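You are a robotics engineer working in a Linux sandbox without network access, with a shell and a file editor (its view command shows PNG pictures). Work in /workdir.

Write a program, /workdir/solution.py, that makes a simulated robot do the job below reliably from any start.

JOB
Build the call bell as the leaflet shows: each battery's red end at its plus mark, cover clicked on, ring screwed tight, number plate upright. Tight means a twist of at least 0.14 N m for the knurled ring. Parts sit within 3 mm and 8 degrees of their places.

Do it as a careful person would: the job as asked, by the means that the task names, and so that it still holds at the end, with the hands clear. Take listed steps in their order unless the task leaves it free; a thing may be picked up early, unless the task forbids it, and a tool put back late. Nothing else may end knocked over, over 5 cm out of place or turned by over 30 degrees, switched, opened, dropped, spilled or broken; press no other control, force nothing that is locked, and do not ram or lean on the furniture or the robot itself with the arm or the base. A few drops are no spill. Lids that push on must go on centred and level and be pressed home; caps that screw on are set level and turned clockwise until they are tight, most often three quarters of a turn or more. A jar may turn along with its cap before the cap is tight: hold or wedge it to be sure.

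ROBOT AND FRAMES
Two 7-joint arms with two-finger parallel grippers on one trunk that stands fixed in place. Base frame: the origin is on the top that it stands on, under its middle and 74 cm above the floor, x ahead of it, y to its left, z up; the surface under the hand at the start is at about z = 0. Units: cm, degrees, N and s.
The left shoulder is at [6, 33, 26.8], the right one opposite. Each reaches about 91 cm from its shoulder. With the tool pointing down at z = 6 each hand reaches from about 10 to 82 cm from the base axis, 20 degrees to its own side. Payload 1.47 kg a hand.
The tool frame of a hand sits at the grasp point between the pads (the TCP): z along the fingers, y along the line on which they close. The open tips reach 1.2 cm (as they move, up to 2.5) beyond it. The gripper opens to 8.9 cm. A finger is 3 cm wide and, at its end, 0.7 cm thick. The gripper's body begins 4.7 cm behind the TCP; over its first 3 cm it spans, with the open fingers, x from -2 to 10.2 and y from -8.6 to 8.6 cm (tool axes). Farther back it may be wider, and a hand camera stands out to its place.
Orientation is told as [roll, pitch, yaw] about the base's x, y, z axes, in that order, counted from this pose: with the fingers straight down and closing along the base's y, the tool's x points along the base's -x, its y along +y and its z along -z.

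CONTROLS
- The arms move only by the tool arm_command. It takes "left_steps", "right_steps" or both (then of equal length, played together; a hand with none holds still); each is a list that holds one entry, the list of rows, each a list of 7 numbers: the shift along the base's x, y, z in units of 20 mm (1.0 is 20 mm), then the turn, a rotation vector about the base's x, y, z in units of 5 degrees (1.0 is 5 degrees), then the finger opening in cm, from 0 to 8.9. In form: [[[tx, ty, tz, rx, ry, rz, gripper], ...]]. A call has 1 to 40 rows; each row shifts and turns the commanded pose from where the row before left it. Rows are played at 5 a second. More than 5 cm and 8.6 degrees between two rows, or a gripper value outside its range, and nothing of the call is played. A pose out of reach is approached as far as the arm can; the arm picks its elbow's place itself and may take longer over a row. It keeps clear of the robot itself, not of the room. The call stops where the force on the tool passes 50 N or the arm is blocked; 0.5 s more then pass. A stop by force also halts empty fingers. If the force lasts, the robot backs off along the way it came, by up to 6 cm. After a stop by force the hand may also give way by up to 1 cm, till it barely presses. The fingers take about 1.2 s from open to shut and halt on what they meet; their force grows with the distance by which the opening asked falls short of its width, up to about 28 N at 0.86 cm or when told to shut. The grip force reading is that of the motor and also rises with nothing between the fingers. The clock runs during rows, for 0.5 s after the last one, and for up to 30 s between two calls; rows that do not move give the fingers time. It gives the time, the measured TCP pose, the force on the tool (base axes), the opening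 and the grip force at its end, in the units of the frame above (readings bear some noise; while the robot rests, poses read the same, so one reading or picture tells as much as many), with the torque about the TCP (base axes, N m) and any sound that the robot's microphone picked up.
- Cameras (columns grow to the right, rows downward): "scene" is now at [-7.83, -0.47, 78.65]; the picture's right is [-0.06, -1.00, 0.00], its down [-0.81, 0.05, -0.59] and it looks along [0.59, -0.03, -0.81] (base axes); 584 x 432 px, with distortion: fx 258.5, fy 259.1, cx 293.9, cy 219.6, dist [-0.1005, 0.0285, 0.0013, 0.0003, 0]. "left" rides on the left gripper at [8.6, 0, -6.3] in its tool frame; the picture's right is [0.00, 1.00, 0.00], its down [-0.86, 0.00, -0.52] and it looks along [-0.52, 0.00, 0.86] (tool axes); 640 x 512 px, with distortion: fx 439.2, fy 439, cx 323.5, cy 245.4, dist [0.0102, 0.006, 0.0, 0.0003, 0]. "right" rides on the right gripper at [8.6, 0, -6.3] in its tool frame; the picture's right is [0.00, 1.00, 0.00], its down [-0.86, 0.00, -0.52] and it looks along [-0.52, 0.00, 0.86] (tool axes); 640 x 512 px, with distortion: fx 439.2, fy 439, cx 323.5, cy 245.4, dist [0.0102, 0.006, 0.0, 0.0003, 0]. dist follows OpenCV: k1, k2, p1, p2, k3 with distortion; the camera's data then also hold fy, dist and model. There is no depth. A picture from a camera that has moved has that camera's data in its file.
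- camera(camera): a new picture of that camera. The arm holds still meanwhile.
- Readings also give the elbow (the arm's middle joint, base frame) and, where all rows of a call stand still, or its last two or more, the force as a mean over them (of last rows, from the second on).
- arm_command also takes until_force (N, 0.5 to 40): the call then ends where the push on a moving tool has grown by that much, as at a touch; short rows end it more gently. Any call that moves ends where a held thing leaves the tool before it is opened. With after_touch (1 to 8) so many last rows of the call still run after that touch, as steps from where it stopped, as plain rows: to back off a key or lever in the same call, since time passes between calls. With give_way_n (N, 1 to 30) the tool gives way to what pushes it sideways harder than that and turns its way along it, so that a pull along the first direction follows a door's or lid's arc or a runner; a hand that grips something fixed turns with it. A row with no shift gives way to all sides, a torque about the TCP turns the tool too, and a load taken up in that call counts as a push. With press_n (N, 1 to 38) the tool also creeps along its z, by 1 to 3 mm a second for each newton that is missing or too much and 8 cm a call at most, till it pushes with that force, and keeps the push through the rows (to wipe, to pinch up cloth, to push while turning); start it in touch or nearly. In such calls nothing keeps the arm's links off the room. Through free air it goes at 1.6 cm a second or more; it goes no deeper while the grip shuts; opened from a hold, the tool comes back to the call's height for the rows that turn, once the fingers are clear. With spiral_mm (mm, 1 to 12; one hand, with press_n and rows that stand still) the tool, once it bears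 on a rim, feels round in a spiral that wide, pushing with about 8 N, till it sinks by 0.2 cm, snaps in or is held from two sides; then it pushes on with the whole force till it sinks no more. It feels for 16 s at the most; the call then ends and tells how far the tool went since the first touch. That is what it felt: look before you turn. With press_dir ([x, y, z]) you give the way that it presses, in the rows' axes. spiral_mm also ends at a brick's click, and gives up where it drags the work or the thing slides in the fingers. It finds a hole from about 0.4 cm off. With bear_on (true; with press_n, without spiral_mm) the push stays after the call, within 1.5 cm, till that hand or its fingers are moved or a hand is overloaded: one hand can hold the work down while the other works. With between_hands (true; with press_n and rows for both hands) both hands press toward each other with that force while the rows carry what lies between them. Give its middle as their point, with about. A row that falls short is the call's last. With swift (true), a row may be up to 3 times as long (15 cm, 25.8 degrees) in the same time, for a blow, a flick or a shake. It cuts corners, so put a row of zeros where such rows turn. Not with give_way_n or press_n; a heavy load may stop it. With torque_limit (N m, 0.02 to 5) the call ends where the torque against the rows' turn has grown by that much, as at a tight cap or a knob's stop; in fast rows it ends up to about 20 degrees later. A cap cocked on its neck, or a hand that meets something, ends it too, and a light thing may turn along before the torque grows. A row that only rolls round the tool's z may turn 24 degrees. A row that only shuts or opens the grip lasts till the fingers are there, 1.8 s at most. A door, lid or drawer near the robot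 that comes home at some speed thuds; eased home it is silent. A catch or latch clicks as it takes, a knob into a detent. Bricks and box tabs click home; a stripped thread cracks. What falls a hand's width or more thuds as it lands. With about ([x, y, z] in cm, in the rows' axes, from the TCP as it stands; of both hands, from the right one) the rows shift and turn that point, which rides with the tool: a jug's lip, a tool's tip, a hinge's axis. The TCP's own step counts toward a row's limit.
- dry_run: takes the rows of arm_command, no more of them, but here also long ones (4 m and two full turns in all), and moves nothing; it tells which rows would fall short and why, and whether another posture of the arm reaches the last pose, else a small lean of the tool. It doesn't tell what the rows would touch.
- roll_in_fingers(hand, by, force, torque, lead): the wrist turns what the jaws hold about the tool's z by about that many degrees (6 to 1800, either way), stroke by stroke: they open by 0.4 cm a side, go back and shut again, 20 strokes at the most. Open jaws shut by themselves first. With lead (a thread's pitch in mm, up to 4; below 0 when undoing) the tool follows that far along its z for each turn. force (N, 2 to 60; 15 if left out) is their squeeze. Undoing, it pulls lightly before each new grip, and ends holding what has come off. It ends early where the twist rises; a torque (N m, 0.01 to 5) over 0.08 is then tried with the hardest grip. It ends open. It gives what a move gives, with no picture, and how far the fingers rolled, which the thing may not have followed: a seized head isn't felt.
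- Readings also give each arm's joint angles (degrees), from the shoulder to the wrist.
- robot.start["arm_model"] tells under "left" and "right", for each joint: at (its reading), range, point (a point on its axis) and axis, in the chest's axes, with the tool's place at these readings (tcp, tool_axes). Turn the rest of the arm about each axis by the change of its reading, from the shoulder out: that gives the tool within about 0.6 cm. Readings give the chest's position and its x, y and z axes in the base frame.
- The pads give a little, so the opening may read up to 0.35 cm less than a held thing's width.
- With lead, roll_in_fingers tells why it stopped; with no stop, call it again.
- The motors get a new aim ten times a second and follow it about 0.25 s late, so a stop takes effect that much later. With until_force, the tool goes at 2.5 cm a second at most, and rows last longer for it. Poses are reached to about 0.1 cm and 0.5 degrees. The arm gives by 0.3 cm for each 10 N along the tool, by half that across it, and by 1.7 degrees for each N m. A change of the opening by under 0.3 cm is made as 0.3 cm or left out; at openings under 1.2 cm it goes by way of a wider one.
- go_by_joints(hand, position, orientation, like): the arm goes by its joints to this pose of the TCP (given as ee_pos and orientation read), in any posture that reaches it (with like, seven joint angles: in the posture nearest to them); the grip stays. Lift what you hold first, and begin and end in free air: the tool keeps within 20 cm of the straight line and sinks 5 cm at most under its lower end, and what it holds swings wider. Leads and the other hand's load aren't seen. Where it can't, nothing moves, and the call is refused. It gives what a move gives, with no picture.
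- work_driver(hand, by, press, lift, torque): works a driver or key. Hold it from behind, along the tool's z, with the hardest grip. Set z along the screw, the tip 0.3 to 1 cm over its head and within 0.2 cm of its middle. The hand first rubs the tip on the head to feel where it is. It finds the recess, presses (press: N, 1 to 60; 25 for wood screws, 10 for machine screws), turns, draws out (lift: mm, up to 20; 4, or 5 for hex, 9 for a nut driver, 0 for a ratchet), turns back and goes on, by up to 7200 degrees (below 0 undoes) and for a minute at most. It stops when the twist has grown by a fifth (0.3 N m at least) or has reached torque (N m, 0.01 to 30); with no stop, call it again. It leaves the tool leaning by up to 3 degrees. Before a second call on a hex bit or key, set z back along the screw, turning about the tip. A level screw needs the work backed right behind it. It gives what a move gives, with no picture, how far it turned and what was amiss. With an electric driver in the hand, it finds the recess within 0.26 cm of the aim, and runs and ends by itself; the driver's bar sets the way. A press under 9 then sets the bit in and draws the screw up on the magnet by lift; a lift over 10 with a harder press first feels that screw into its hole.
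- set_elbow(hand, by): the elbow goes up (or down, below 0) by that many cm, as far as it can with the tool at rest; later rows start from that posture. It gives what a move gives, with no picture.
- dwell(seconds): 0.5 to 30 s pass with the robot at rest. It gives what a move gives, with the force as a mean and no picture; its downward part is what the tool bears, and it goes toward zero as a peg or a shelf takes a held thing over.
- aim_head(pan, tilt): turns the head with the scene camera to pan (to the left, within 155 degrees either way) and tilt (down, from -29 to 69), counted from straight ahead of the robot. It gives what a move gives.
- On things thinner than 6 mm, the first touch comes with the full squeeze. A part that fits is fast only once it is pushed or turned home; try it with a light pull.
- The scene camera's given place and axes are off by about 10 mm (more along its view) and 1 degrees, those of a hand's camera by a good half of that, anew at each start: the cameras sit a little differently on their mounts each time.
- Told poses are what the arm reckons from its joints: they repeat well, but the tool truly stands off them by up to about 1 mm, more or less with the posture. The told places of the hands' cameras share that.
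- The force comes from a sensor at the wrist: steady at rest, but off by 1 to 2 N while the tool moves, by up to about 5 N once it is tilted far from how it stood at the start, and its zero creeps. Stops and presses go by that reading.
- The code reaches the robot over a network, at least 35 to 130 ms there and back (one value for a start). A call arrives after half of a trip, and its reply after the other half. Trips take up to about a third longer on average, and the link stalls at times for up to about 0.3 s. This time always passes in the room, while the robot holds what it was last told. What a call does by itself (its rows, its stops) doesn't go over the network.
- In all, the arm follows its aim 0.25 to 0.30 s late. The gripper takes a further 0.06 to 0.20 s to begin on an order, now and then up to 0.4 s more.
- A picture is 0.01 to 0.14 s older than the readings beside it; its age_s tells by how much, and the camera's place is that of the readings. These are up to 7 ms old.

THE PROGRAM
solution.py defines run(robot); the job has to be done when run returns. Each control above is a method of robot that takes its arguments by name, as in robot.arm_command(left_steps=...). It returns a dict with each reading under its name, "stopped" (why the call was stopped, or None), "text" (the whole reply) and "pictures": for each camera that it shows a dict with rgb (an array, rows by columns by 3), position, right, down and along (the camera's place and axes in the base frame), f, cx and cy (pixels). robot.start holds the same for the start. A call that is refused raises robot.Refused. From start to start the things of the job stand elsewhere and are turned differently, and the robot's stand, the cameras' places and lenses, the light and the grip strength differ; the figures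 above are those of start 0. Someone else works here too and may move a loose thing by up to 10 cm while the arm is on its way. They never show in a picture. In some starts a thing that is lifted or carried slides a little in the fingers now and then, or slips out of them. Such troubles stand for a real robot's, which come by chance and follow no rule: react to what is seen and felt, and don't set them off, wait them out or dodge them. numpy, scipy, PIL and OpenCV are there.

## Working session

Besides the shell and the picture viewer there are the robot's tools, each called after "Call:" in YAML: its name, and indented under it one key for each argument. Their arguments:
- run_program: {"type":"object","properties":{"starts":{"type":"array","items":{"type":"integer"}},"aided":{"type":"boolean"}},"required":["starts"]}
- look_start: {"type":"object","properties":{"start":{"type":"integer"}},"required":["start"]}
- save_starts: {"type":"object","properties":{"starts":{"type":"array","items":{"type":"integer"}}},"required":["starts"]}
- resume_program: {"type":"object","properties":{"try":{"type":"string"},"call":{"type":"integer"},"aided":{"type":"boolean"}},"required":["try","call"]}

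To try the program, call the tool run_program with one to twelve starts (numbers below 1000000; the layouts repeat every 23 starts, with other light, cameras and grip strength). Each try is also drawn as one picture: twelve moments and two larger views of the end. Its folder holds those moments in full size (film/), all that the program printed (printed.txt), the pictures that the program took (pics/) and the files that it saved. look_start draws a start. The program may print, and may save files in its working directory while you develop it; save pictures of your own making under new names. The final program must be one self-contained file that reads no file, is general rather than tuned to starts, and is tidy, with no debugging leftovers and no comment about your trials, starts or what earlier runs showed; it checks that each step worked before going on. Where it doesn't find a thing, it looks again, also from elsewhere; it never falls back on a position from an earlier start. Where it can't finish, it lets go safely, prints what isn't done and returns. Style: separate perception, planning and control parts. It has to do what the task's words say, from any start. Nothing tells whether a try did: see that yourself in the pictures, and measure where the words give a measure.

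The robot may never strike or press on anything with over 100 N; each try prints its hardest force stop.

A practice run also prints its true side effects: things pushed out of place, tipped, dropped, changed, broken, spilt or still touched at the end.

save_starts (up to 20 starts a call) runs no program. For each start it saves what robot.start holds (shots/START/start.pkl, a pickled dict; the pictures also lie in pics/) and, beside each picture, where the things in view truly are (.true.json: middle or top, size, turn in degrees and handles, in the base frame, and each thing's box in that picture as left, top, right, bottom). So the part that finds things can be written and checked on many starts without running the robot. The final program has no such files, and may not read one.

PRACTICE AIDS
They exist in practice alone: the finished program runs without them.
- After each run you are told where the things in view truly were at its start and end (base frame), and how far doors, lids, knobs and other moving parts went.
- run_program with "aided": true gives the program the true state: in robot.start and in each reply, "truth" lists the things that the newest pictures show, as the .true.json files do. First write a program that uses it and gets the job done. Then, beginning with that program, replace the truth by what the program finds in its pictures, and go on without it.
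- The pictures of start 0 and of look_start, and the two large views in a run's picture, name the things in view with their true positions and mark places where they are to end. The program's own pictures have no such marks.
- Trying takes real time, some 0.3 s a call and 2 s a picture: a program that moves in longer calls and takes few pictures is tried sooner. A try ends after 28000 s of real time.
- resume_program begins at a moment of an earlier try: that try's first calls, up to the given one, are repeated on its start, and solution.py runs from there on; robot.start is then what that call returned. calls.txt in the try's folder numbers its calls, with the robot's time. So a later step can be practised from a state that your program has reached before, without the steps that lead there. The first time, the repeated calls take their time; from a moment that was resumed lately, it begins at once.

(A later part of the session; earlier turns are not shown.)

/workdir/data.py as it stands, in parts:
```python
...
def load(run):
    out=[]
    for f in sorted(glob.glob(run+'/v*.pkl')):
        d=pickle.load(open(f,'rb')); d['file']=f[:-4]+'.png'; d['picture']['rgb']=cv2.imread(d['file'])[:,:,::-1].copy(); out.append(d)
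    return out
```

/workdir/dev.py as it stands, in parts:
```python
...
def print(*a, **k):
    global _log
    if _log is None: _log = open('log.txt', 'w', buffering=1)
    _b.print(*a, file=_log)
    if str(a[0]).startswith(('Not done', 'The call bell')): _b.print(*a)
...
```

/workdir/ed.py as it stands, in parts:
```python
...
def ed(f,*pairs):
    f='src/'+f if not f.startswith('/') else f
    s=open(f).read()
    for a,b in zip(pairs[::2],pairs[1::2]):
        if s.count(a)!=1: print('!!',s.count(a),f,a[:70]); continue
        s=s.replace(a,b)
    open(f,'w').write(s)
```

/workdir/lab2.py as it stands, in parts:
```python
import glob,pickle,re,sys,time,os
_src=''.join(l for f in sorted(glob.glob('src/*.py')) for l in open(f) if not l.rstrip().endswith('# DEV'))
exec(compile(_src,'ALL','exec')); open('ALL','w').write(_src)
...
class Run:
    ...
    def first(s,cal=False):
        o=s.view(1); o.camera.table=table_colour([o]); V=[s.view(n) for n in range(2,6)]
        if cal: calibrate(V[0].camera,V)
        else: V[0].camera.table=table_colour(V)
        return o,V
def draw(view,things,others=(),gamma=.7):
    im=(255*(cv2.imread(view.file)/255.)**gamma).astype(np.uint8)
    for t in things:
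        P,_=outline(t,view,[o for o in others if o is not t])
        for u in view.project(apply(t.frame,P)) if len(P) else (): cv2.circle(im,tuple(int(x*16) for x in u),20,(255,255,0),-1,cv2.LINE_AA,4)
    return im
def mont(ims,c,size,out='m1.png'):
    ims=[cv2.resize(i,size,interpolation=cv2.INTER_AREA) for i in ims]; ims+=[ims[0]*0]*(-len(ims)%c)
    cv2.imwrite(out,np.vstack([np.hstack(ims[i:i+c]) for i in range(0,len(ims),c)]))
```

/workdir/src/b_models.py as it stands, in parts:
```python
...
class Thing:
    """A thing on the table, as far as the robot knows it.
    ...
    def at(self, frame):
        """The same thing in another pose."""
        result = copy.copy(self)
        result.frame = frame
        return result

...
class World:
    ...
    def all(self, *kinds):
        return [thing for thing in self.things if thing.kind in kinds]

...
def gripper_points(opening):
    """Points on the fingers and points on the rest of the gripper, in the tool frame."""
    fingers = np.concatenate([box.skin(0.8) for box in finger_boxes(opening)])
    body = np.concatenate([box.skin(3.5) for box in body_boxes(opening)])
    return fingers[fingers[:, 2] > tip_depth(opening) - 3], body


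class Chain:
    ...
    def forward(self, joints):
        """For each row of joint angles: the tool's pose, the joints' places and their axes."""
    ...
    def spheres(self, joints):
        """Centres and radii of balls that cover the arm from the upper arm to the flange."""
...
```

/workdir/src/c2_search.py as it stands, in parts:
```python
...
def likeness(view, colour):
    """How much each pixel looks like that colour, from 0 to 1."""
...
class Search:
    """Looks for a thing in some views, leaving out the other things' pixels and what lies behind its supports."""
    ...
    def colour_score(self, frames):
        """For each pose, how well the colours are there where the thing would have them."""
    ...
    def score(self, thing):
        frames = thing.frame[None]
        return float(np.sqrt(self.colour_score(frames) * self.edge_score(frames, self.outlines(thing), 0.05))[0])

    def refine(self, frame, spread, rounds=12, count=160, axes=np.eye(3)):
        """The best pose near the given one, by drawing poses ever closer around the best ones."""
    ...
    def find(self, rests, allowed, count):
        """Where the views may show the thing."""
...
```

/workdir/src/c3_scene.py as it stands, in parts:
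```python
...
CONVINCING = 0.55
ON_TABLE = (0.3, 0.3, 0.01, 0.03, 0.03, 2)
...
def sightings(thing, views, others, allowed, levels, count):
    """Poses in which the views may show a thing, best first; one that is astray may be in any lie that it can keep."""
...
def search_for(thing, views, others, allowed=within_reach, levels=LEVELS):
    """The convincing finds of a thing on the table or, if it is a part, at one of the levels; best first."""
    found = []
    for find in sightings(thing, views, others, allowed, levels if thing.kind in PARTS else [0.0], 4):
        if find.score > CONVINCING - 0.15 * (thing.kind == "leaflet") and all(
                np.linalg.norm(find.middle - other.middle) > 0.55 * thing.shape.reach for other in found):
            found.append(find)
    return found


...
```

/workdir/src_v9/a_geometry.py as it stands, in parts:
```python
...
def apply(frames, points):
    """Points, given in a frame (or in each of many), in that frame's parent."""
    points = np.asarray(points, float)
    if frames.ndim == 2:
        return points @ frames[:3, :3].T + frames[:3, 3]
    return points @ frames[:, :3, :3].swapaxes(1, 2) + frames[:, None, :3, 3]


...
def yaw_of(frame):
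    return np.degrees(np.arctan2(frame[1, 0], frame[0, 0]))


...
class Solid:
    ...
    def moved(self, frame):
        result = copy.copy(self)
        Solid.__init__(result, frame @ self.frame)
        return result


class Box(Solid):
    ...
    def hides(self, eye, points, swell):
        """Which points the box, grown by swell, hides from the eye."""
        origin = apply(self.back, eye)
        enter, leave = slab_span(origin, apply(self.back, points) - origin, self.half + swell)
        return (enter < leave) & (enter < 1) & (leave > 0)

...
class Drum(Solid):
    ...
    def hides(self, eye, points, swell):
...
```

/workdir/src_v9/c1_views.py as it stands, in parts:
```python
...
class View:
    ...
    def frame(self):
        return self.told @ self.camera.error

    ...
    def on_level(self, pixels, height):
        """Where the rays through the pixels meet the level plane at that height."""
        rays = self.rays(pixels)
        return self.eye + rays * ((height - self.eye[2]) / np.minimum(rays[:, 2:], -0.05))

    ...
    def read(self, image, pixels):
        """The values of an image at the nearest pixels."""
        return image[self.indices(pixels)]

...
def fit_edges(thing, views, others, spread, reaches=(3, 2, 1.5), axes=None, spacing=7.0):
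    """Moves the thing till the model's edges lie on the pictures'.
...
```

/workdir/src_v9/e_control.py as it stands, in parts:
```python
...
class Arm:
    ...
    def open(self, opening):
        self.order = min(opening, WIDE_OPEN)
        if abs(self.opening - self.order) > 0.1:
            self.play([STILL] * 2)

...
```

```bash
cd /workdir && cat src/c1_views.py; cat dev.py; cat sim.py
```

```text
# ======================================================================================
# Perception: pictures, and models fitted to their edges
# ======================================================================================

def told_pose(picture):
    axes = np.transpose([picture["right"], picture["down"], picture["along"]])
    return pose(picture["position"], Rotation.from_matrix(axes).as_matrix())


class Camera:
    """What has been learned about a camera: how it truly sits, and how it shows the table's colour."""

    def __init__(self, mount=None):
        self.mount = mount
        self.error = np.eye(4)
        self.calibrated = False
        self.table = None
        self.first_views = []


class View:
    """One picture, with the gripper's place at that moment if the camera rides on one."""

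    def __init__(self, camera, picture, opening=None, robot_bodies=()):
        self.camera, self.opening, self.robot_bodies = camera, opening, list(robot_bodies)
        self.told = told_pose(picture)
        self.tool = None if camera.mount is None else self.told @ inverse(camera.mount)
        self.focal = np.array([picture["f"], picture.get("fy", picture["f"])], float)
        self.centre = np.array([picture["cx"], picture["cy"]], float)
        self.lens = np.array(picture.get("dist", np.zeros(5)), float)
        self.rgb = cv2.GaussianBlur(np.asarray(picture["rgb"], np.float32)[..., :3], (0, 0), 0.8)
        self.size = np.array(self.rgb.shape[1::-1])
        self.cache = {}

    @property
    def frame(self):
        return self.told @ self.camera.error

    @property
    def eye(self):
        return self.frame[:3, 3]

    def project(self, points):
        back = inverse(self.frame)
        x, y, z = back[:3, :3] @ np.reshape(points, (-1, 3)).T + back[:3, 3:]
        x, y = x / np.maximum(z, 0.5), y / np.maximum(z, 0.5)
        k1, k2, p1, p2, k3 = self.lens
        r = np.minimum(x * x + y * y, 2.5)
        gain = 1 + r * (k1 + r * (k2 + r * k3)) + 2 * np.clip(p1 * y + p2 * x, -0.01, 0.01)
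        pixels = np.stack([(x * gain + p2 * r) * self.focal[0], (y * gain + p1 * r) * self.focal[1]], -1) + self.centre
        return pixels.reshape(*np.shape(points)[:-1], 2)

    def rays(self, pixels):
        matrix = np.c_[np.diag([*self.focal, 1])[:, :2], [*self.centre, 1]]
        flat = cv2.undistortPoints(np.array(pixels, float).reshape(-1, 1, 2), matrix, self.lens)[:, 0]
        return unit(np.c_[flat, np.ones(len(flat))] @ self.frame[:3, :3].T)

    def on_level(self, pixels, height):
        """Where the rays through the pixels meet the level plane at that height."""
        rays = self.rays(pixels)
        return self.eye + rays * ((height - self.eye[2]) / np.minimum(rays[:, 2:], -0.05))

    def indices(self, pixels):
        return tuple(np.clip(pixels[..., k] + 0.5, 0, self.size[k] - 1).astype(int) for k in (1, 0))

    def read(self, image, pixels):
        """The values of an image at the nearest pixels."""
        return image[self.indices(pixels)]

    def shows(self, points, things=()):
        """Which points lie in the picture, and are hidden neither by the fingers nor by the things."""
        pixels = self.project(points)
        shown = ((pixels > 4) & (pixels < self.size - 5)).all(1)
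        if self.tool is not None:
            back = inverse(self.tool)
            eye, local = apply(back, self.eye), apply(back, points)
            for box in finger_boxes(self.opening) + link_boxes(self.opening):
                shown &= ~box.hides(eye, local, 0.15 if self.camera.calibrated else 1.3)
        nearer = points + 0.3 * unit(self.eye - points)
        for thing in things:
            if shown.any() and thing.may_hide(self.eye, points[shown]):
                shown &= ~thing.hides(self.eye, nearer, 1.0 if thing.kind == "leaflet" else 0.05)
        return shown


def outline(thing, view, others, spacing=7.0):
    """Points on the thing's edges that the view shows, in the thing's frame, and the edges' normals in the picture."""
    if thing.imprint is not None:
        shown = view.shows(apply(thing.frame, thing.imprint[0]), others)
        return thing.imprint[0][shown], thing.imprint[1][shown]
    step = spacing * np.linalg.norm(thing.middle - view.eye) / view.focal[0]
    eye = apply(inverse(thing.frame), view.eye)
    lines = [line for solid in thing.shape.solids + thing.shape.marks for line in solid.edges(eye, step)]
    points, directions = (np.concatenate(column) for column in zip(*lines))
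    placed = apply(thing.frame, points)
    along = view.project(apply(thing.frame, points + 0.01 * directions)) - view.project(placed)
    shown = view.shows(placed, others) & ~thing.hides(view.eye, placed, -0.04)
    shown &= np.linalg.norm(along, axis=1) > 0.0025 * spacing / step
    if thing.shape.soft:
        across = 0.06 * unit(np.cross(points - eye, directions))
        beside = [thing.hides(view.eye, apply(thing.frame, 2 * (points + side * across) - eye), 0) for side in (-1, 1)]
        shown &= ~(beside[0] & beside[1])
    return points[shown], (unit(along) @ [[0, 1], [-1, 0]])[shown]


def nearest_edges(view, pixels, normals, reach):
    """The strongest edge within reach along each normal, and whether there is one."""
    steps = np.arange(-reach - 1.5, reach + 1.6, 0.5)
    where = (pixels[:, None] + steps[:, None] * normals[:, None]).astype(np.float32)
    sideways = (normals @ [[0, 1], [-1, 0]]).astype(np.float32)[:, None]
    profile = sum(cv2.remap(view.rgb, where + k * sideways, None, cv2.INTER_LINEAR) for k in (-1.5, 0, 1.5)) / 3
    slope = np.linalg.norm(profile[:, 4:] - profile[:, :-4], axis=2)
    left, middle, right = slope[:, :-2], slope[:, 1:-1], slope[:, 2:]
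    peaks = middle * (middle >= left) * (middle > right)
    best = (np.sqrt(peaks) * np.exp(-0.5 * (steps[3:-3] / reach) ** 2)).argmax(1)
    a, b, c = (values[np.arange(len(best)), best] for values in (left, peaks, right))
    offset = steps[3:-3][best] + 0.5 * np.clip(0.5 * (c - a) / np.maximum(2 * b - a - c, 1e-6), -1, 1)
    return pixels + offset[:, None] * normals, b > 3.0 + 0.02 * profile.mean((1, 2))


def fit_edges(thing, views, others, spread, reaches=(3, 2, 1.5), axes=None, spacing=7.0):
    """Moves the thing till the model's edges lie on the pictures'.

    spread is how far the thing may go in each of its six freedoms (along the base's axes or the given ones).
    Returns the share of edge points that agree with each view.
    """
    start, pivot = thing.frame, pose(thing.middle, axes)

    def place(values):
        thing.frame = pivot @ nudge(values * spread) @ inverse(pivot) @ start

    def misses(values):
        place(values)
        return [((view.project(apply(thing.frame, points)) - edges) * normals).sum(1)
                for view, points, normals, edges, _ in matches]

    values = np.zeros(6)
    for reach in reaches:
        matches = []
        for view in views:
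            points, normals = outline(thing, view, others, spacing)
            if len(points):
                edges, found = nearest_edges(view, view.project(apply(thing.frame, points)), normals, reach)
                matches.append((view, points[found], normals[found], edges[found], len(points)))
        if sum(len(match[1]) for match in matches) < 12:
            thing.frame = start
            return np.zeros(len(views))
        for _ in range(4):
            miss = np.concatenate(misses(values))
            rates = np.transpose([np.concatenate(misses(values + step)) - miss for step in 0.01 * np.eye(6)]) / 0.01
            weighted = rates.T / (1 + (miss / (0.3 * reach)) ** 2)
            values = values - np.linalg.solve(weighted @ rates + np.eye(6), weighted @ miss + values)
        place(values)
    shares = {match[0]: (np.abs(miss) < 1.0).sum() / match[4] for match, miss in zip(matches, misses(values))}
    return np.array([shares.get(view, 0.0) for view in views])




# ---- development wrapper (not part of the final program) ----
import pickle as _pickle, time as _time
np.set_printoptions(precision=2, suppress=True, linewidth=200)
import builtins as _b
_log = None; _P = []
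def print(*a, **k):
    global _log
    if _log is None: _log = open('log.txt', 'w', buffering=1)
    _b.print(*a, file=_log)
    if str(a[0]).startswith(('Not done', 'The call bell')): _b.print(*a)
class _Proxy:
    def __init__(s, robot):
        s._r = robot; s.start = robot.start; s.Refused = robot.Refused; s.last = robot.start; s.n = 0; s.calls = 0; s.tag = ''; s.cpu = _time.process_time()
    def __getattr__(s, name):
        def call(**k):
            s.calls += 1
            cpu = _time.process_time() - s.cpu
            try:
                o = getattr(s._r, name)(**k)
            except s.Refused as e:
                print('   #%d %s REFUSED %s' % (s.calls, name, str(e)[:200]), np.array(k.get('position', [0])), np.array(k.get('like', [0]))); raise
            if 'left_ee_pos' in o: s.last = o
            if name == 'camera':
                s.truth = o.get('truth'); s.n += 1; c = k['camera']; p = dict(o['pictures'][c])
                cv2.imwrite('v%03d.png' % s.n, p.pop('rgb')[:, :, ::-1])
                _pickle.dump(dict(camera=c, picture=p, truth=o.get('truth'), tag=s.tag, last={a: b for a, b in s.last.items() if a not in ('pictures', 'truth', 'arm_model')}), open('v%03d.pkl' % s.n, 'wb'))
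                print('   #%d picture %d %s cpu %.1f' % (s.calls, s.n, c, cpu))
            elif name in ('arm_command', 'go_by_joints'):
                h = k.get('hand') or ('left' if 'left_steps' in k else 'right')
                extra = [l[:230].replace('the force on the tool changed by as much as was asked; the commanded pose now lies on the row\'s line, as far along as the tool go','TOUCH') for l in o['text'].split('\n') if not l.startswith(('left_', 'right_', 'clock', 'chest', 'head')) and 'joints allow' not in l and not l.startswith('stops so far')]
                opts = {a: b for a, b in k.items() if a not in ('left_steps', 'right_steps', 'hand', 'position', 'orientation', 'like')}
                print('   #%d t%.0f cpu%.1f %s %s' % (s.calls, o['clock'], cpu, name[:2], h[0]), o[h + '_ee_pos'], o[h + '_orientation'], 'F', o[h + '_ft_force'], 'Mz', o[h + '_moment'][2], 'w', o[h + '_grip_width'],
                      *(['q', np.round(o[h + '_joint angles']).astype(int).tolist(), 'dq', int(np.abs(np.array(o[h + '_joint angles']) - k['like']).max())] if 'like' in k else []), opts or '', extra or '')
            s.cpu = _time.process_time()
            return o
        return call
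_run = run
def run(robot):
    _pickle.dump({a: b for a, b in robot.start.items() if a != 'pictures'}, open('start.pkl', 'wb'))
    try:
        _P.append(_Proxy(robot)); _run(_P[0])
    except Exception:
        import traceback; print(traceback.format_exc()); raise
_transfers = Planner.transfers
def _dump(self, arms, part, goals, *asides):
    link = arms[0].link; w = self.world
    _pickle.dump(dict(things=[(t.kind, t.frame) for t in w.things], part=w.things.index(part), cloth=None if w.cloth is None else w.cloth.data, goals=goals,
                      rests=[a.rest for a in self.arms], last={a: b for a, b in link.readings.items() if a not in ('pictures', 'truth', 'arm_model')}), open('state%03d.pkl' % link.robot.calls, 'wb'))
    return _transfers(self, arms, part, goals, *asides)
Planner.transfers = _dump
_fit_load, _imprint = fit_load, take_imprint
_loads = []
def _note(tag, part, view, before):
    _loads.append(dict(tag=tag, kind=part.kind, n=_P[0].n, before=before, after=part.frame, error=view.camera.error, imprint=part.imprint)); _pickle.dump(_loads, open('loads.pkl', 'wb'))
def fit_load(part, view):
    before = part.frame; r = _fit_load(part, view); _note('fit', part, view, before); _truth(part); return r
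def take_imprint(part, view, *a):
    before = part.frame; _imprint(part, view, *a); _note('imprint', part, view, before); _truth(part)
_NAMES = {'bell battery': 'battery', 'battery cover': 'cover', 'radio module': 'module', 'bell button': 'button', 'knurled ring': 'ring', 'table number plate': 'plate'}
def _truth(part):
    c = [np.array(t['centre']) - part.middle for t in _P[0].truth or [] if _NAMES.get(t['name']) == part.kind]
    if c: print('      true-est', min(c, key=np.linalg.norm))
"""kinematic rehearsal of the whole job from the true layouts: python sim.py [-j seed] [-v] starts..."""
import lab
from tp import *
import io,contextlib,os,builtins
G=lab.__dict__
class Bot:
    class Refused(Exception): pass
    def __init__(s,st):
        s.start=st; s.r={k:v for k,v in st.items() if k!='pictures'}; s.ch={h:Chain(st,h) for h in('left','right')}; s.n=0; s.short=[]; s.minroom=99; s.legs=0
    def setq(s,h,q):
        f=s.ch[h].forward(q)[0][0]; s.r[h+'_joint angles']=q; s.r[h+'_ee_pos']=f[:3,3]; s.r[h+'_orientation']=Rotation.from_matrix((f@Arm.FLIP)[:3,:3]).as_euler('xyz',degrees=True)
    def out(s,stopped=None): s.n+=1; return dict(s.r,stopped=stopped,text='heard: snap')
    def go_by_joints(s,hand,position,orientation,like): s.setq(hand,np.array(like)); s.legs+=1; return s.out()
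    def arm_command(s,left_steps=None,right_steps=None,**k):
        h='left' if left_steps else 'right'; q=np.array(s.r[h+'_joint angles'],float); f=s.ch[h].forward(q)[0][0]; rows=np.array((left_steps or right_steps)[0])
        for i,r in enumerate(rows):
            f=pose(f[:3,3]+2*r[:3],turn(*(5*r[3:6]))[:3,:3]@f[:3,:3])
            if i%6==5 or i==len(rows)-1: q2,ok=s.ch[h].solve(f[None],q); q=q2[0]
        if not ok[0]: s.short.append(q.round())
        s.setq(h,q); w=rows[-1][6]; arm=[a for a in s.b.mover.arms if a.hand==h][0]
        if w==0: w=s.width
        s.r[h+'_grip_width']=w
        if 'torque_limit' in k:
            s.turned+=6*len(rows); return s.out('torque' if s.turned>800 else None)
        return s.out()
class V: 
    def __init__(s,eye): s.eye=eye
def layout(s,seed=None):
    f=f'/tmp/truth{s}.pkl'
    if not os.path.exists(f): pickle.dump(truth_of(s),open(f,'wb'))
    w=from_truth(pickle.load(open(f,'rb')))
    for t in w.things:
        z=t.frame[2,3]
        if t.kind in PARTS: t.frame[2,3]=0 if z<.15 and all(b.distance(apply(t.frame,t.shape.skin)).min()>0 for b in w.all('battery board','parts board')) else 1
        else: t.frame[2,3]=0
    if seed is not None:
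        rng=np.random.default_rng(seed*100+s)
        for t in w.things:
            if t.kind in PARTS[:-1]+('foot',) and rng.random()<.4:
                for _ in range(50):
                    f=standing(*(t.frame[:2,3]+rng.uniform(-7,7,2)),0,yaw_of(t.frame)+rng.normal()*20); u=t.at(f)
                    if t.kind!='foot' and any(b.distance(f[:3,3]+.5*UP)<0 for b in w.all('battery board','parts board')): f[2,3]=1.01
                    P=apply(f,t.shape.skin)
                    if all(o.distance(P).min()>0.03 and u.distance(apply(o.frame,o.shape.skin)).min()>0.03 for o in w.besides(t)) and min(np.linalg.norm(P[:,:2]-c,axis=1).min() for c in((6,33),(6,-33),(0,0)))>9 and np.abs(apply(inverse(w.first('leaflet').frame),f[:3,3])[1])>12: t.frame=f; break
    return w
def rehearse(s,seed=None,verbose=False):
    st=pickle.load(open(f'shots/{s}/start.pkl','rb')); bot=Bot(st); bot.turned=0; bot.width=0; b=bot.b=Builder(bot); sc=b.scout; w=layout(s,seed); ev=[]
    sc.snap=lambda arm: V((arm.tool@CAMERA_MOUNT)[:3,3])
    def survey():
        b.mover.clear_view()
        for i,x,y in STATIONS[:4]:
            try: sc.look_at(sc.arms[i],np.array([x,y,0.]),[52],tilts=(0,10,20))
            except NoWay: ev.append('NOSTATION%d'%x)
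        sc.foot.frame=w.first('foot').frame; b.world.things=[sc.foot]+w.besides(w.first('foot')); b.world.cloth=w.cloth; b.world.unseen=0
        sc.two_views(sc.foot.middle); return [1,-1]
    def locate(part,seats):
        arm,vs=sc.two_views(part.middle); d=max(np.linalg.norm(v.eye-part.middle) for v in vs); a=angle_between(vs[0].eye-part.middle,vs[1].eye-part.middle)
        if (d>30 or a<22) and len(ev)<14: ev.append('view(%s d%.0f a%.0f)'%(part.kind[:3],d,a))
    sc.survey=survey; sc.locate=locate; sc.prepare=sc.check_foot=sc.check_part=sc.note_load=sc.check_load=lambda *a:None
    tr=b.mover.travel; pk=b.pick; ph=b.press_home; ti=b.tighten; sa=b.set_aside
    def pick(part):
        for a in b.mover.arms: a.holds=(lambda a:lambda w,*zz:(setattr(bot,'width',w-.15),bot.r.__setitem__(a.hand+'_grip_width',w-.15),b.link.readings.__setitem__(a.hand+'_grip_width',w-.15),True)[-1])(a)
        arm=pk(part); ev.append('%s:%s%.0f%s'%(part.kind[:3],arm.hand[0],angle_between(arm.grip.hold[:3,2],-UP),'F'*int(abs(arm.joints[4])>80))); return arm
    def press_home(part,seat): bot.width=0; part.frame=b.foot.frame@seat; ph(part,seat)
    def set_aside(arm):
        ev.append('aside'); f=arm.feel; arm.feel=lambda goal,speed=2,*a: f(goal if speed>1 else shift(z=1.5)@goal); sa(arm); del arm.feel
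    b.pick=pick; b.press_home=press_home; b.set_aside=set_aside; b.insert=lambda arm,goal: arm.line(goal)
    def pr(*a,**k):
        if verbose: builtins.print(*a)
        if ': ' in str(a[0]) and str(a[0]) not in ev: ev.append(str(a[0]))
    G['print']=pr; t0=time.time()
    try: b.build(); res='ok'
    except Trouble as t: res='FAIL %s'%t
    try: b.mover.park()
    except Trouble: res+=' NOPARK'
    builtins.print('%2d'%s,res,' '.join(ev),'legs',bot.legs,'short',bot.short[:2] or '','%.0fs'%(time.time()-t0),flush=True); return b
if __name__=='__main__':
    A=sys.argv[1:]; seed=None
    if A[0]=='-j': seed=int(A[1]); A=A[2:]
    v=A[0]=='-v'
    for s in A[v:]: rehearse(int(s),seed,v)
```

```bash
cd /workdir && cat > e65.py <<'E'
exec(open('lab2.py').read())
ims=[]
for run in sys.argv[1:]:
    r=Run(run); o,V=r.first(True); t=time.time()
    F=sightings(Thing('leaflet'),V+[o],[],within_reach,[0.0],4)
    print(run,'%.0fs'%(time.time()-t))
    for f in F[:8]:
        S=Search(f,V+[o],[]); g=S.refine(f.frame,(1.5,1.5,0,0,0,4)); s2=S.score(g); h=g.at(g.frame); sh=fit_edges(h,V+[o],[],ON_TABLE,(8,5,3,1.5))
        print('  ',f.frame[:2,3],round(yaw_of(f.frame)),'%.2f'%f.score,'->',g.frame[:2,3],round(yaw_of(g.frame)),'%.2f'%s2,'col %.2f'%S.colour_score(g.frame[None])[0],sh,'%.2f'%S.score(h))
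    ims+=[draw(v,[F[0]]) for v in [o]+V]
mont(ims,5,(300,240))
E
python e65.py 035_start146 036_start174
```

```text
035_start146 2s
   [ 62.65 -22.85] -1 0.61 -> [ 62.55 -22.82] -2 0.63 col 0.76 [0.   0.   0.58 0.49 0.22] 0.63
   [ 52.13 -14.04] -1 0.60 -> [ 52.38 -14.05] -1 0.62 col 0.63 [0.   0.67 0.86 0.74 0.28] 0.61
   [ 51.58 -14.  ] -1 0.60 -> [ 52.4  -14.06] -1 0.62 col 0.63 [0.   0.67 0.86 0.74 0.29] 0.61
   [ 62.39 -22.88] -1 0.59 -> [ 62.54 -22.82] -2 0.63 col 0.76 [0.   0.   0.59 0.49 0.21] 0.63
   [ 62.33 -22.95] -1 0.58 -> [ 62.55 -22.83] -2 0.63 col 0.76 [0.   0.   0.59 0.5  0.22] 0.63
   [ 51.27 -14.7 ] 178 0.55 -> [ 50.65 -14.8 ] 179 0.62 col 0.67 [0.   0.47 0.36 0.69 0.31] 0.52
   [ 51.25 -15.06] 178 0.55 -> [ 50.66 -14.8 ] 179 0.62 col 0.67 [0.   0.48 0.35 0.66 0.33] 0.52
   [ 62.33 -22.83] 178 0.52 -> [ 62.54 -22.8 ] 179 0.54 col 0.53 [0.   0.   0.54 0.51 0.48] 0.53
036_start174 1s
   [ 54.36 -16.91] -5 0.65 -> [ 54.34 -16.97] -5 0.66 col 0.65 [0.   0.41 1.   0.92 0.27] 0.65
   [ 54.41 -16.97] -6 0.62 -> [ 54.35 -16.97] -5 0.66 col 0.65 [0.   0.41 1.   0.91 0.27] 0.65
   [ 55.04 -16.75] 175 0.61 -> [ 55.24 -16.63] 175 0.67 col 0.72 [0.   0.42 0.89 0.75 0.25] 0.67
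   [ 54.05 -16.9 ] -6 0.60 -> [ 54.34 -16.98] -5 0.66 col 0.65 [0.   0.39 1.   0.91 0.26] 0.65
   [ 54.81 -16.82] 175 0.59 -> [ 55.3  -16.62] 175 0.66 col 0.72 [0.   0.42 0.89 0.75 0.25] 0.67
   [ 65.67 -17.64] 175 0.48 -> [ 65.4  -17.49] 175 0.52 col 0.63 [0.   0.   0.5  0.7  0.17] 0.51
   [ 67.   -18.43] -6 0.45 -> [ 67.3 -18.5] -8 0.46 col 0.59 [0.   0.   0.46 0.76 0.26] 0.46
   [ 67.52 -18.59] -7 0.44 -> [ 66.76 -18.05] -5 0.47 col 0.54 [0.   0.   0.43 0.75 0.28] 0.47
```

View /workdir/m1.png

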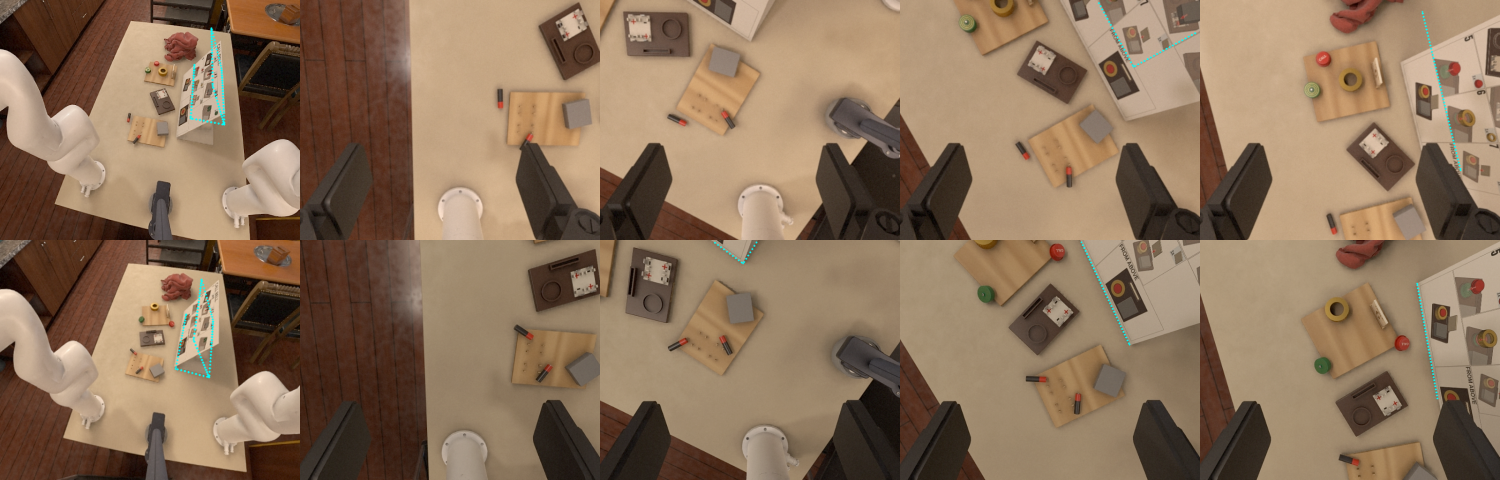

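```bash
cd /workdir && sed -n 1,243p src/a_geometry.py | grep -n "^def \|^class \|^import\|^from\|    def " | tr '\n' ';' | cut -c1-2500; echo; cat > p1.py <<'E'
from ed import ed
ed('c3_scene.py','''        if find.score > CONVINCING - 0.15 * (thing.kind == "leaflet") and all(
                np.linalg.norm(find.middle - other.middle) > 0.55 * thing.shape.reach for other in found):
            found.append(find)
    return found
''','''        apart = all(np.linalg.norm(find.middle - other.middle) > 0.55 * thing.shape.reach for other in found)
        if apart and find.score > CONVINCING:
            found.append(find)
    return found


def find_leaflet(views):
    """The leaflet or None: of the convincing finds, the one whose sheet covers most print and least table."""
    def accounted(find):
        sheet, total = find.shape.solids[0].moved(find.frame), 0.0
        for view, mask in zip(views, search.masks):
            pixels = np.argwhere(mask)[::13, ::-1]
            pixels = pixels[sheet.hides(view.eye, view.on_level(pixels, 0.0), 0.0)]
            total += view.read(likeness(view, "print") - likeness(view, "table"), pixels).sum(dtype=float)
        return total

    search = Search(Thing("leaflet"), views, ())
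    finds = sightings(search.thing, views, (), within_reach, [0.0], 4)[:10]
    finds = [search.refine(find.frame, (1.5, 1.5, 0, 0, 0, 4)) for find in finds]
    print("leaflet", [(f.frame[:2, 3].round(1).tolist(), round(yaw_of(f.frame)), round(search.score(f), 2), round(accounted(f))) for f in finds if search.score(f) > 0.5])  # DEV
    return max((find for find in finds if search.score(find) > CONVINCING), key=accounted, default=None)
''')
E
python p1.py; cat > e65.py <<'E'
exec(open('lab2.py').read().replace("if not l.rstrip().endswith('# DEV')","if not l.rstrip().endswith('# DEV') or 'print(\"leaflet' in l"))
for run in sys.argv[1:]:
    r=Run(run); o,V=r.first(True); t=time.time(); L=find_leaflet(V+[o]); print(run,L.frame[:2,3],round(yaw_of(L.frame)),time.time()-t)
E
python e65.py 035_start146 036_start174 038_start258; python - <<'E'
import pickle
for s in (0,2,4,5):
    T=pickle.load(open(f'/tmp/truth{s}.pkl','rb'))
    print(type(T), [t for t in (T if isinstance(T,list) else T.values()) if 'leaf' in str(t)][:1])
E
cat tp.py | head -40
```

```text
6:import copy;7:from collections import namedtuple;8:from contextlib import suppress;9:from functools import lru_cache;10:from itertools import product;12:import cv2;13:import numpy as np;14:from scipy.ndimage import distance_transform_edt;15:from scipy.sparse.csgraph import dijkstra;16:from scipy.spatial import cKDTree;17:from scipy.spatial.distance import cdist;18:from scipy.spatial.transform import Rotation;21:class Trouble(Exception):;25:class NoWay(Trouble):;29:class Lost(Trouble):;40:def pose(position=(0, 0, 0), axes=None):;48:def shift(x=0.0, y=0.0, z=0.0):;52:def turn(x=0.0, y=0.0, z=0.0):;57:def nudge(vector):;64:def inverse(frame):;68:def apply(frames, points):;76:def unit(vectors):;80:def angle_between(a, b):;84:def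 difference(goal, start):;90:def turned_about(point, spin, frame):;95:def yaw_of(frame):;99:def standing(x, y, z=0.0, yaw=0.0):;103:def grid(*ranges):;108:def circle(count):;113:def along_line(a, b, spacing):;120:def slab_span(origin, steps, half):;127:class Solid:;130:    def __init__(self, frame):;133:    def moved(self, frame):;139:class Box(Solid):;142:    def __init__(self, xs, ys, zs):;147:    def corners(self, swell=0.0):;150:    def skin(self, spacing):;155:    def distance(self, points):;159:    def hides(self, eye, points, swell):;165:    def edges(self, eye, spacing):;179:class Drum(Solid):;182:    def __init__(self, radius, zs, centre=(0, 0), bore=0.0):;186:    def corners(self):;190:    def skin(self, spacing):;195:    def distance(self, points):;201:    def hides(self, eye, points, swell):;211:    def edges(self, eye, spacing):;228:class Mark:;231:    def __init__(self, points):;234:    def corners(self):;237:    def skin(self, spacing):;240:    def edges(self, eye, spacing):;

leaflet [([62.5, -22.8], -2, 0.63, 157), ([52.4, -14.1], -1, 0.62, 690), ([52.4, -14.1], -1, 0.62, 689), ([62.5, -22.8], -2, 0.63, 156), ([62.5, -22.8], -2, 0.63, 157), ([50.7, -14.8], 179, 0.62, 4766), ([62.2, -22.7], 179, 0.54, 1421)]
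035_start146 [ 50.68 -14.81] 179 2.975130319595337
leaflet [([54.3, -17.0], -5, 0.66, 436), ([54.3, -17.0], -5, 0.66, 435), ([55.3, -16.7], 175, 0.65, 4473), ([54.3, -17.0], -5, 0.67, 435), ([55.3, -16.6], 175, 0.67, 4436), ([65.2, -17.5], 175, 0.52, 2348)]
036_start174 [ 55.28 -16.69] 175 2.8468289375305176
leaflet [([52.1, 0.1], -81, 0.63, 6130), ([52.1, 0.1], -81, 0.63, 6115), ([52.1, 0.1], -81, 0.63, 6124), ([52.2, -0.3], 99, 0.54, 2055), ([53.4, -8.2], -82, 0.51, 4449), ([52.2, -0.3], 99, 0.54, 2057)]
038_start258 [52.14  0.08] -81 2.9162747859954834
<class 'list'> [{'name': 'call bell leaflet', 'centre': [54.4, -17.6, 13.3], 'size': [42.0, 19.3, 26.5], 'yaw': 176.0, 'tilt': 0, 'foot_top_z': [0.0, 26.5], 'box': [299, 131, 359, 258]}]
<class 'list'> [{'name': 'call bell leaflet', 'centre': [52.4, 7.5, 13.3], 'size': [42.0, 19.3, 26.5], 'yaw': -100.0, 'tilt': 0, 'foot_top_z': [0.0, 26.5], 'box': [195, 40, 370, 177]}]
<class 'list'> [{'name': 'call bell leaflet', 'centre': [39.5, -17.4, 13.3], 'size': [42.0, 19.3, 26.5], 'yaw': 173.0, 'tilt': 0, 'foot_top_z': [0.0, 26.5], 'box': [339, 126, 450, 294]}]
<class 'list'> [{'name': 'call bell leaflet', 'centre': [52.3, -0.2, 13.3], 'size': [42.0, 19.3, 26.5], 'yaw': -81.0, 'tilt': 0, 'foot_top_z': [0.0, 26.5], 'box': [181, 97, 323, 214]}]
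from lab import *
import json
class Fake:
    def __init__(s,st): s.start=st
def setq(link,arm,q):
    f=arm.chain.forward(q)[0][0]; r=link.readings=dict(link.readings)
    r[arm.hand+'_joint angles']=q; r[arm.hand+'_ee_pos']=f[:3,3]; r[arm.hand+'_orientation']=Rotation.from_matrix((f@arm.FLIP)[:3,:3]).as_euler('xyz',degrees=True)
def truth_of(s):
    T=[]
    fs=[json.load(open(f))['things'] for k in (s,s+23) for f in glob.glob(f'shots/{k}/pics/*.true.json')]
    for r in RUNS:
        if int(r.split('start')[1])%23==s: fs+=[pickle.load(open(f,'rb'))['truth'] or [] for f in sorted(glob.glob(r+'/v*.pkl'))]
    for t in sum(fs,[]):
        if 'centre' in t and not any(u['name']==t['name'] and np.linalg.norm(np.subtract(u['centre'],t['centre']))<1.5 for u in T): T.append(t)
    return T
if __name__=='__main__':
  for s in map(int,sys.argv[1:]):
    st=pickle.load(open(f'shots/{s}/start.pkl','rb')); link=Link(Fake(st)); arms=[Arm(link,h) for h in('left','right')]
    T=truth_of(s); w=from_truth(T); w.unseen=0; P=Planner(w,arms); t0=time.time()
    for a in arms:
        sd=np.sign(a.chain.shoulder[1]); a.rest=a.chain.postures(rest_pose(a)[None])[0][0]; setq(link,a,a.rest)
    foot=w.first('foot')
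    if foot is None: print(s,'no foot'); continue
    S=seats([1,-1]); fitted=[]; line='%2d foot %s '%(s,foot.middle[:2].round())
    for k in STEPS:
        p=w.first(k)
        if p is None: line+='|%s -'%k[:3]; continue
        if p.frame[2,3]%1>.15 and p.frame[2,3]%1<.85 or k!='plate' and p.frame[2,3]<0: p.frame[2,3]=1
        goals=[g for x in S[k] for g in alike(p,foot.frame@x)]
        r=[P.transfer(a,p,goals) for a in arms]; b=int(r[1][0]<r[0][0]-2)
        line+='|%s %.1f/%.1f'%(k[:3],r[0][0],r[1][0])
        seat=S[k][0]
        if r[b][1]:
            g=r[b][1]; c,goal,q=P.placing(arms[b],p,g,goals); line+=' p%.0f'%angle_between(g.hold[:3,2],-UP)
            seat=min(S[k],key=lambda x:np.linalg.norm((foot.frame@x-goal)[:3,3]))
        else: line+=' pick %s'%[len(P.pickings(a,p)) for a in arms]
        S[k]=[x for x in S[k] if x is not seat]; p.frame=foot.frame@seat
        if k=='ring': line+=' stroke %s'%[P.stroke(a,p,Grip(p),6.45)[0] for a in arms]
        if k in('cover','battery'): line+=' n%d'%len(P.presses(arms[b],apply(p.frame,p.shape.corners[:,2].max()*UP),[p]))
        w.things.remove(p); fitted.append((p.shape,seat)); foot.shape=foot_shape(fitted)
```

```bash
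cd /workdir && cat > solution.py <<'E'
import cv2, numpy as np
def run(robot):
    ims=[]
    for pan,tilt in ((90,10),(0,10),(-60,20),(150,20),(0,-29),(-140,20)):
        robot.aim_head(pan=pan,tilt=tilt)
        ims.append(np.array(robot.camera(camera="scene")["pictures"]["scene"]["rgb"])[:,:,::-1])
    cv2.imwrite('pano.png',np.vstack([np.hstack(ims[:3]),np.hstack(ims[3:])]))
E
cat > e66.py <<'E'
exec(open('lab2.py').read())
r=Run('038_start202'); ch=r.ch['right']
for q in ([-60,-8,0,97,0,90,0],[-60,-25,0,75,0,130,0],[-45,-25,0,85,0,120,0],[-45,-20,0,80,0,120,0],[-45,-30,0,90,0,120,0],[-45,-35,0,100,0,115,0],[-60,-35,0,100,0,115,0]):
    q=np.array(q,float); f,P,_=ch.forward(q); c,rad=ch.spheres(q); H=apply(f[0],np.concatenate(gripper_points(8.9)))
    print(q,'tcp',f[0,:3,3],'elbow',P[0,3],'wrist',P[0,5],'ymin %.0f top %.0f xmin %.0f'%(min(H[:,1].min(),(c[0,:,1]-rad).min()),(c[0,:,2]+rad).max(),(c[0,:,0]-rad).min()))
E
python e66.py
```

```text
[-60.  -8.   0.  97.   0.  90.   0.] tcp [ 27.57 -70.47  40.34] elbow [  6.52 -33.96  56.54] wrist [ 23.57 -63.51  64.89] ymin -81 top 72 xmin -4
[-60. -25.   0.  75.   0. 130.   0.] tcp [ 16.56 -51.39  58.84] elbow [  2.15 -26.39  55.57] wrist [ 12.78 -44.8   83.52] ymin -62 top 91 xmin -8
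[-45. -25.   0.  85.   0. 120.   0.] tcp [ 24.17 -51.23  54.72] elbow [  0.57 -27.6   55.57] wrist [ 18.8  -45.83  79.4 ] ymin -60 top 87 xmin -11
[-45. -20.   0.  80.   0. 120.   0.] tcp [ 25.96 -53.02  55.28] elbow [  2.36 -29.39  56.12] wrist [ 20.59 -47.63  79.96] ymin -62 top 87 xmin -9
[-45. -30.   0.  90.   0. 120.   0.] tcp [ 22.41 -49.47  53.95] elbow [ -1.18 -25.84  54.79] wrist [ 17.05 -44.08  78.63] ymin -59 top 86 xmin -12
[-45. -35.   0. 100.   0. 115.   0.] tcp [ 22.12 -49.17  50.62] elbow [ -2.88 -24.15  53.81] wrist [ 16.75 -43.78  75.3 ] ymin -58 top 83 xmin -14
[-60. -35.   0. 100.   0. 115.   0.] tcp [ 17.38 -52.8   50.62] elbow [ -0.29 -22.16  53.81] wrist [ 13.59 -46.21  75.3 ] ymin -63 top 83 xmin -10
```

Call:
run_program:
  starts: [202]

```text
start 202: the program ran to its end; ended at 16 s after 12 calls; force stops 0; side effects: none; picture: runs/039_start202/film.png
truly, at the start (base frame, cm): call bell foot middle [28.4, 22.6, 1.4], turned 36.0 degrees; bell battery middle [13.0, 21.6, 0.7], turned 97.0 degrees; bell battery middle [4.7, 9.3, 1.7], turned 171.0 degrees; radio module middle [40.2, 28.8, 2.1], turned -44.0 degrees; bell button middle [55.8, 31.0, 1.8], turned -67.0 degrees; table number plate middle [49.1, 28.3, 4.0], turned -143.0 degrees; battery cover middle [18.6, 0.5, 2.1], turned 60.0 degrees; knurled ring middle [48.5, 38.5, 2.1], turned -110.0 degrees; call bell leaflet middle [48.3, 1.7, 13.3], turned -140.0 degrees; bell parts board middle [44.6, 34.3, 1.0], turned -143.0 degrees
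truly, at the end (base frame, cm): call bell foot middle [28.4, 22.6, 1.4], turned 36.0 degrees; radio module middle [40.2, 28.8, 2.1], turned -44.0 degrees; bell button middle [55.8, 31.0, 1.8], turned -67.0 degrees; table number plate middle [49.1, 28.3, 4.0], turned -143.0 degrees; knurled ring middle [48.5, 38.5, 2.1], turned -110.0 degrees; call bell leaflet middle [48.3, 1.7, 13.3], turned -140.0 degrees; bell parts board middle [44.6, 34.3, 1.0], turned -143.0 degrees
```

View /workdir/runs/039_start202/pano.png

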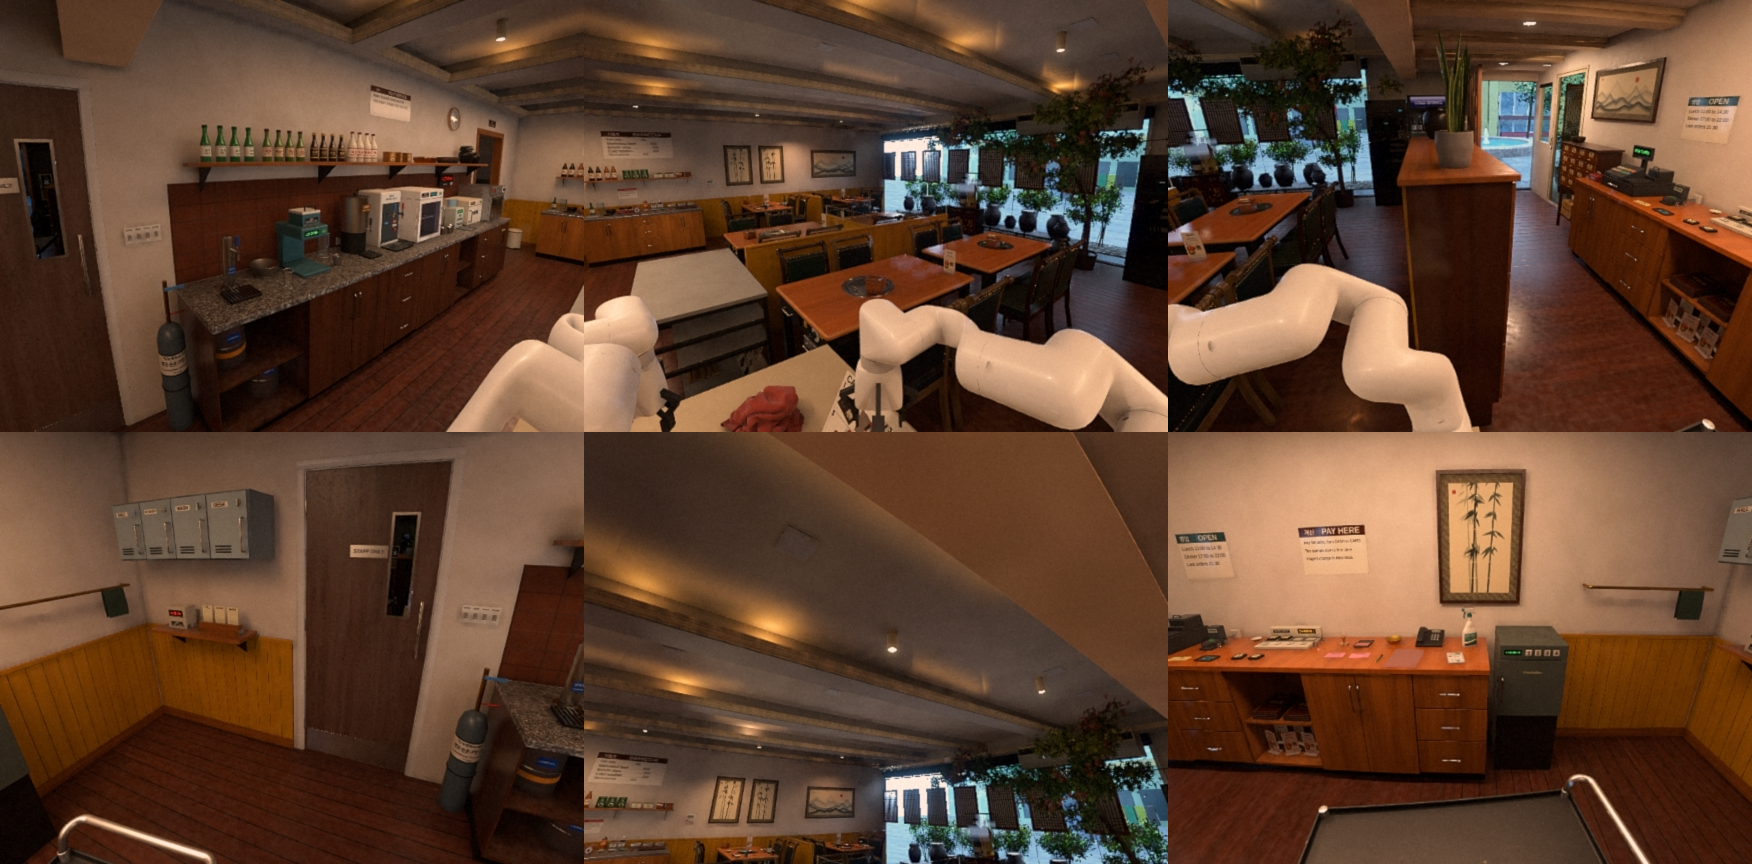

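```bash
cd /workdir && cat src_v9/*.py dev.py > solution.py
```

```text
(no output)
```

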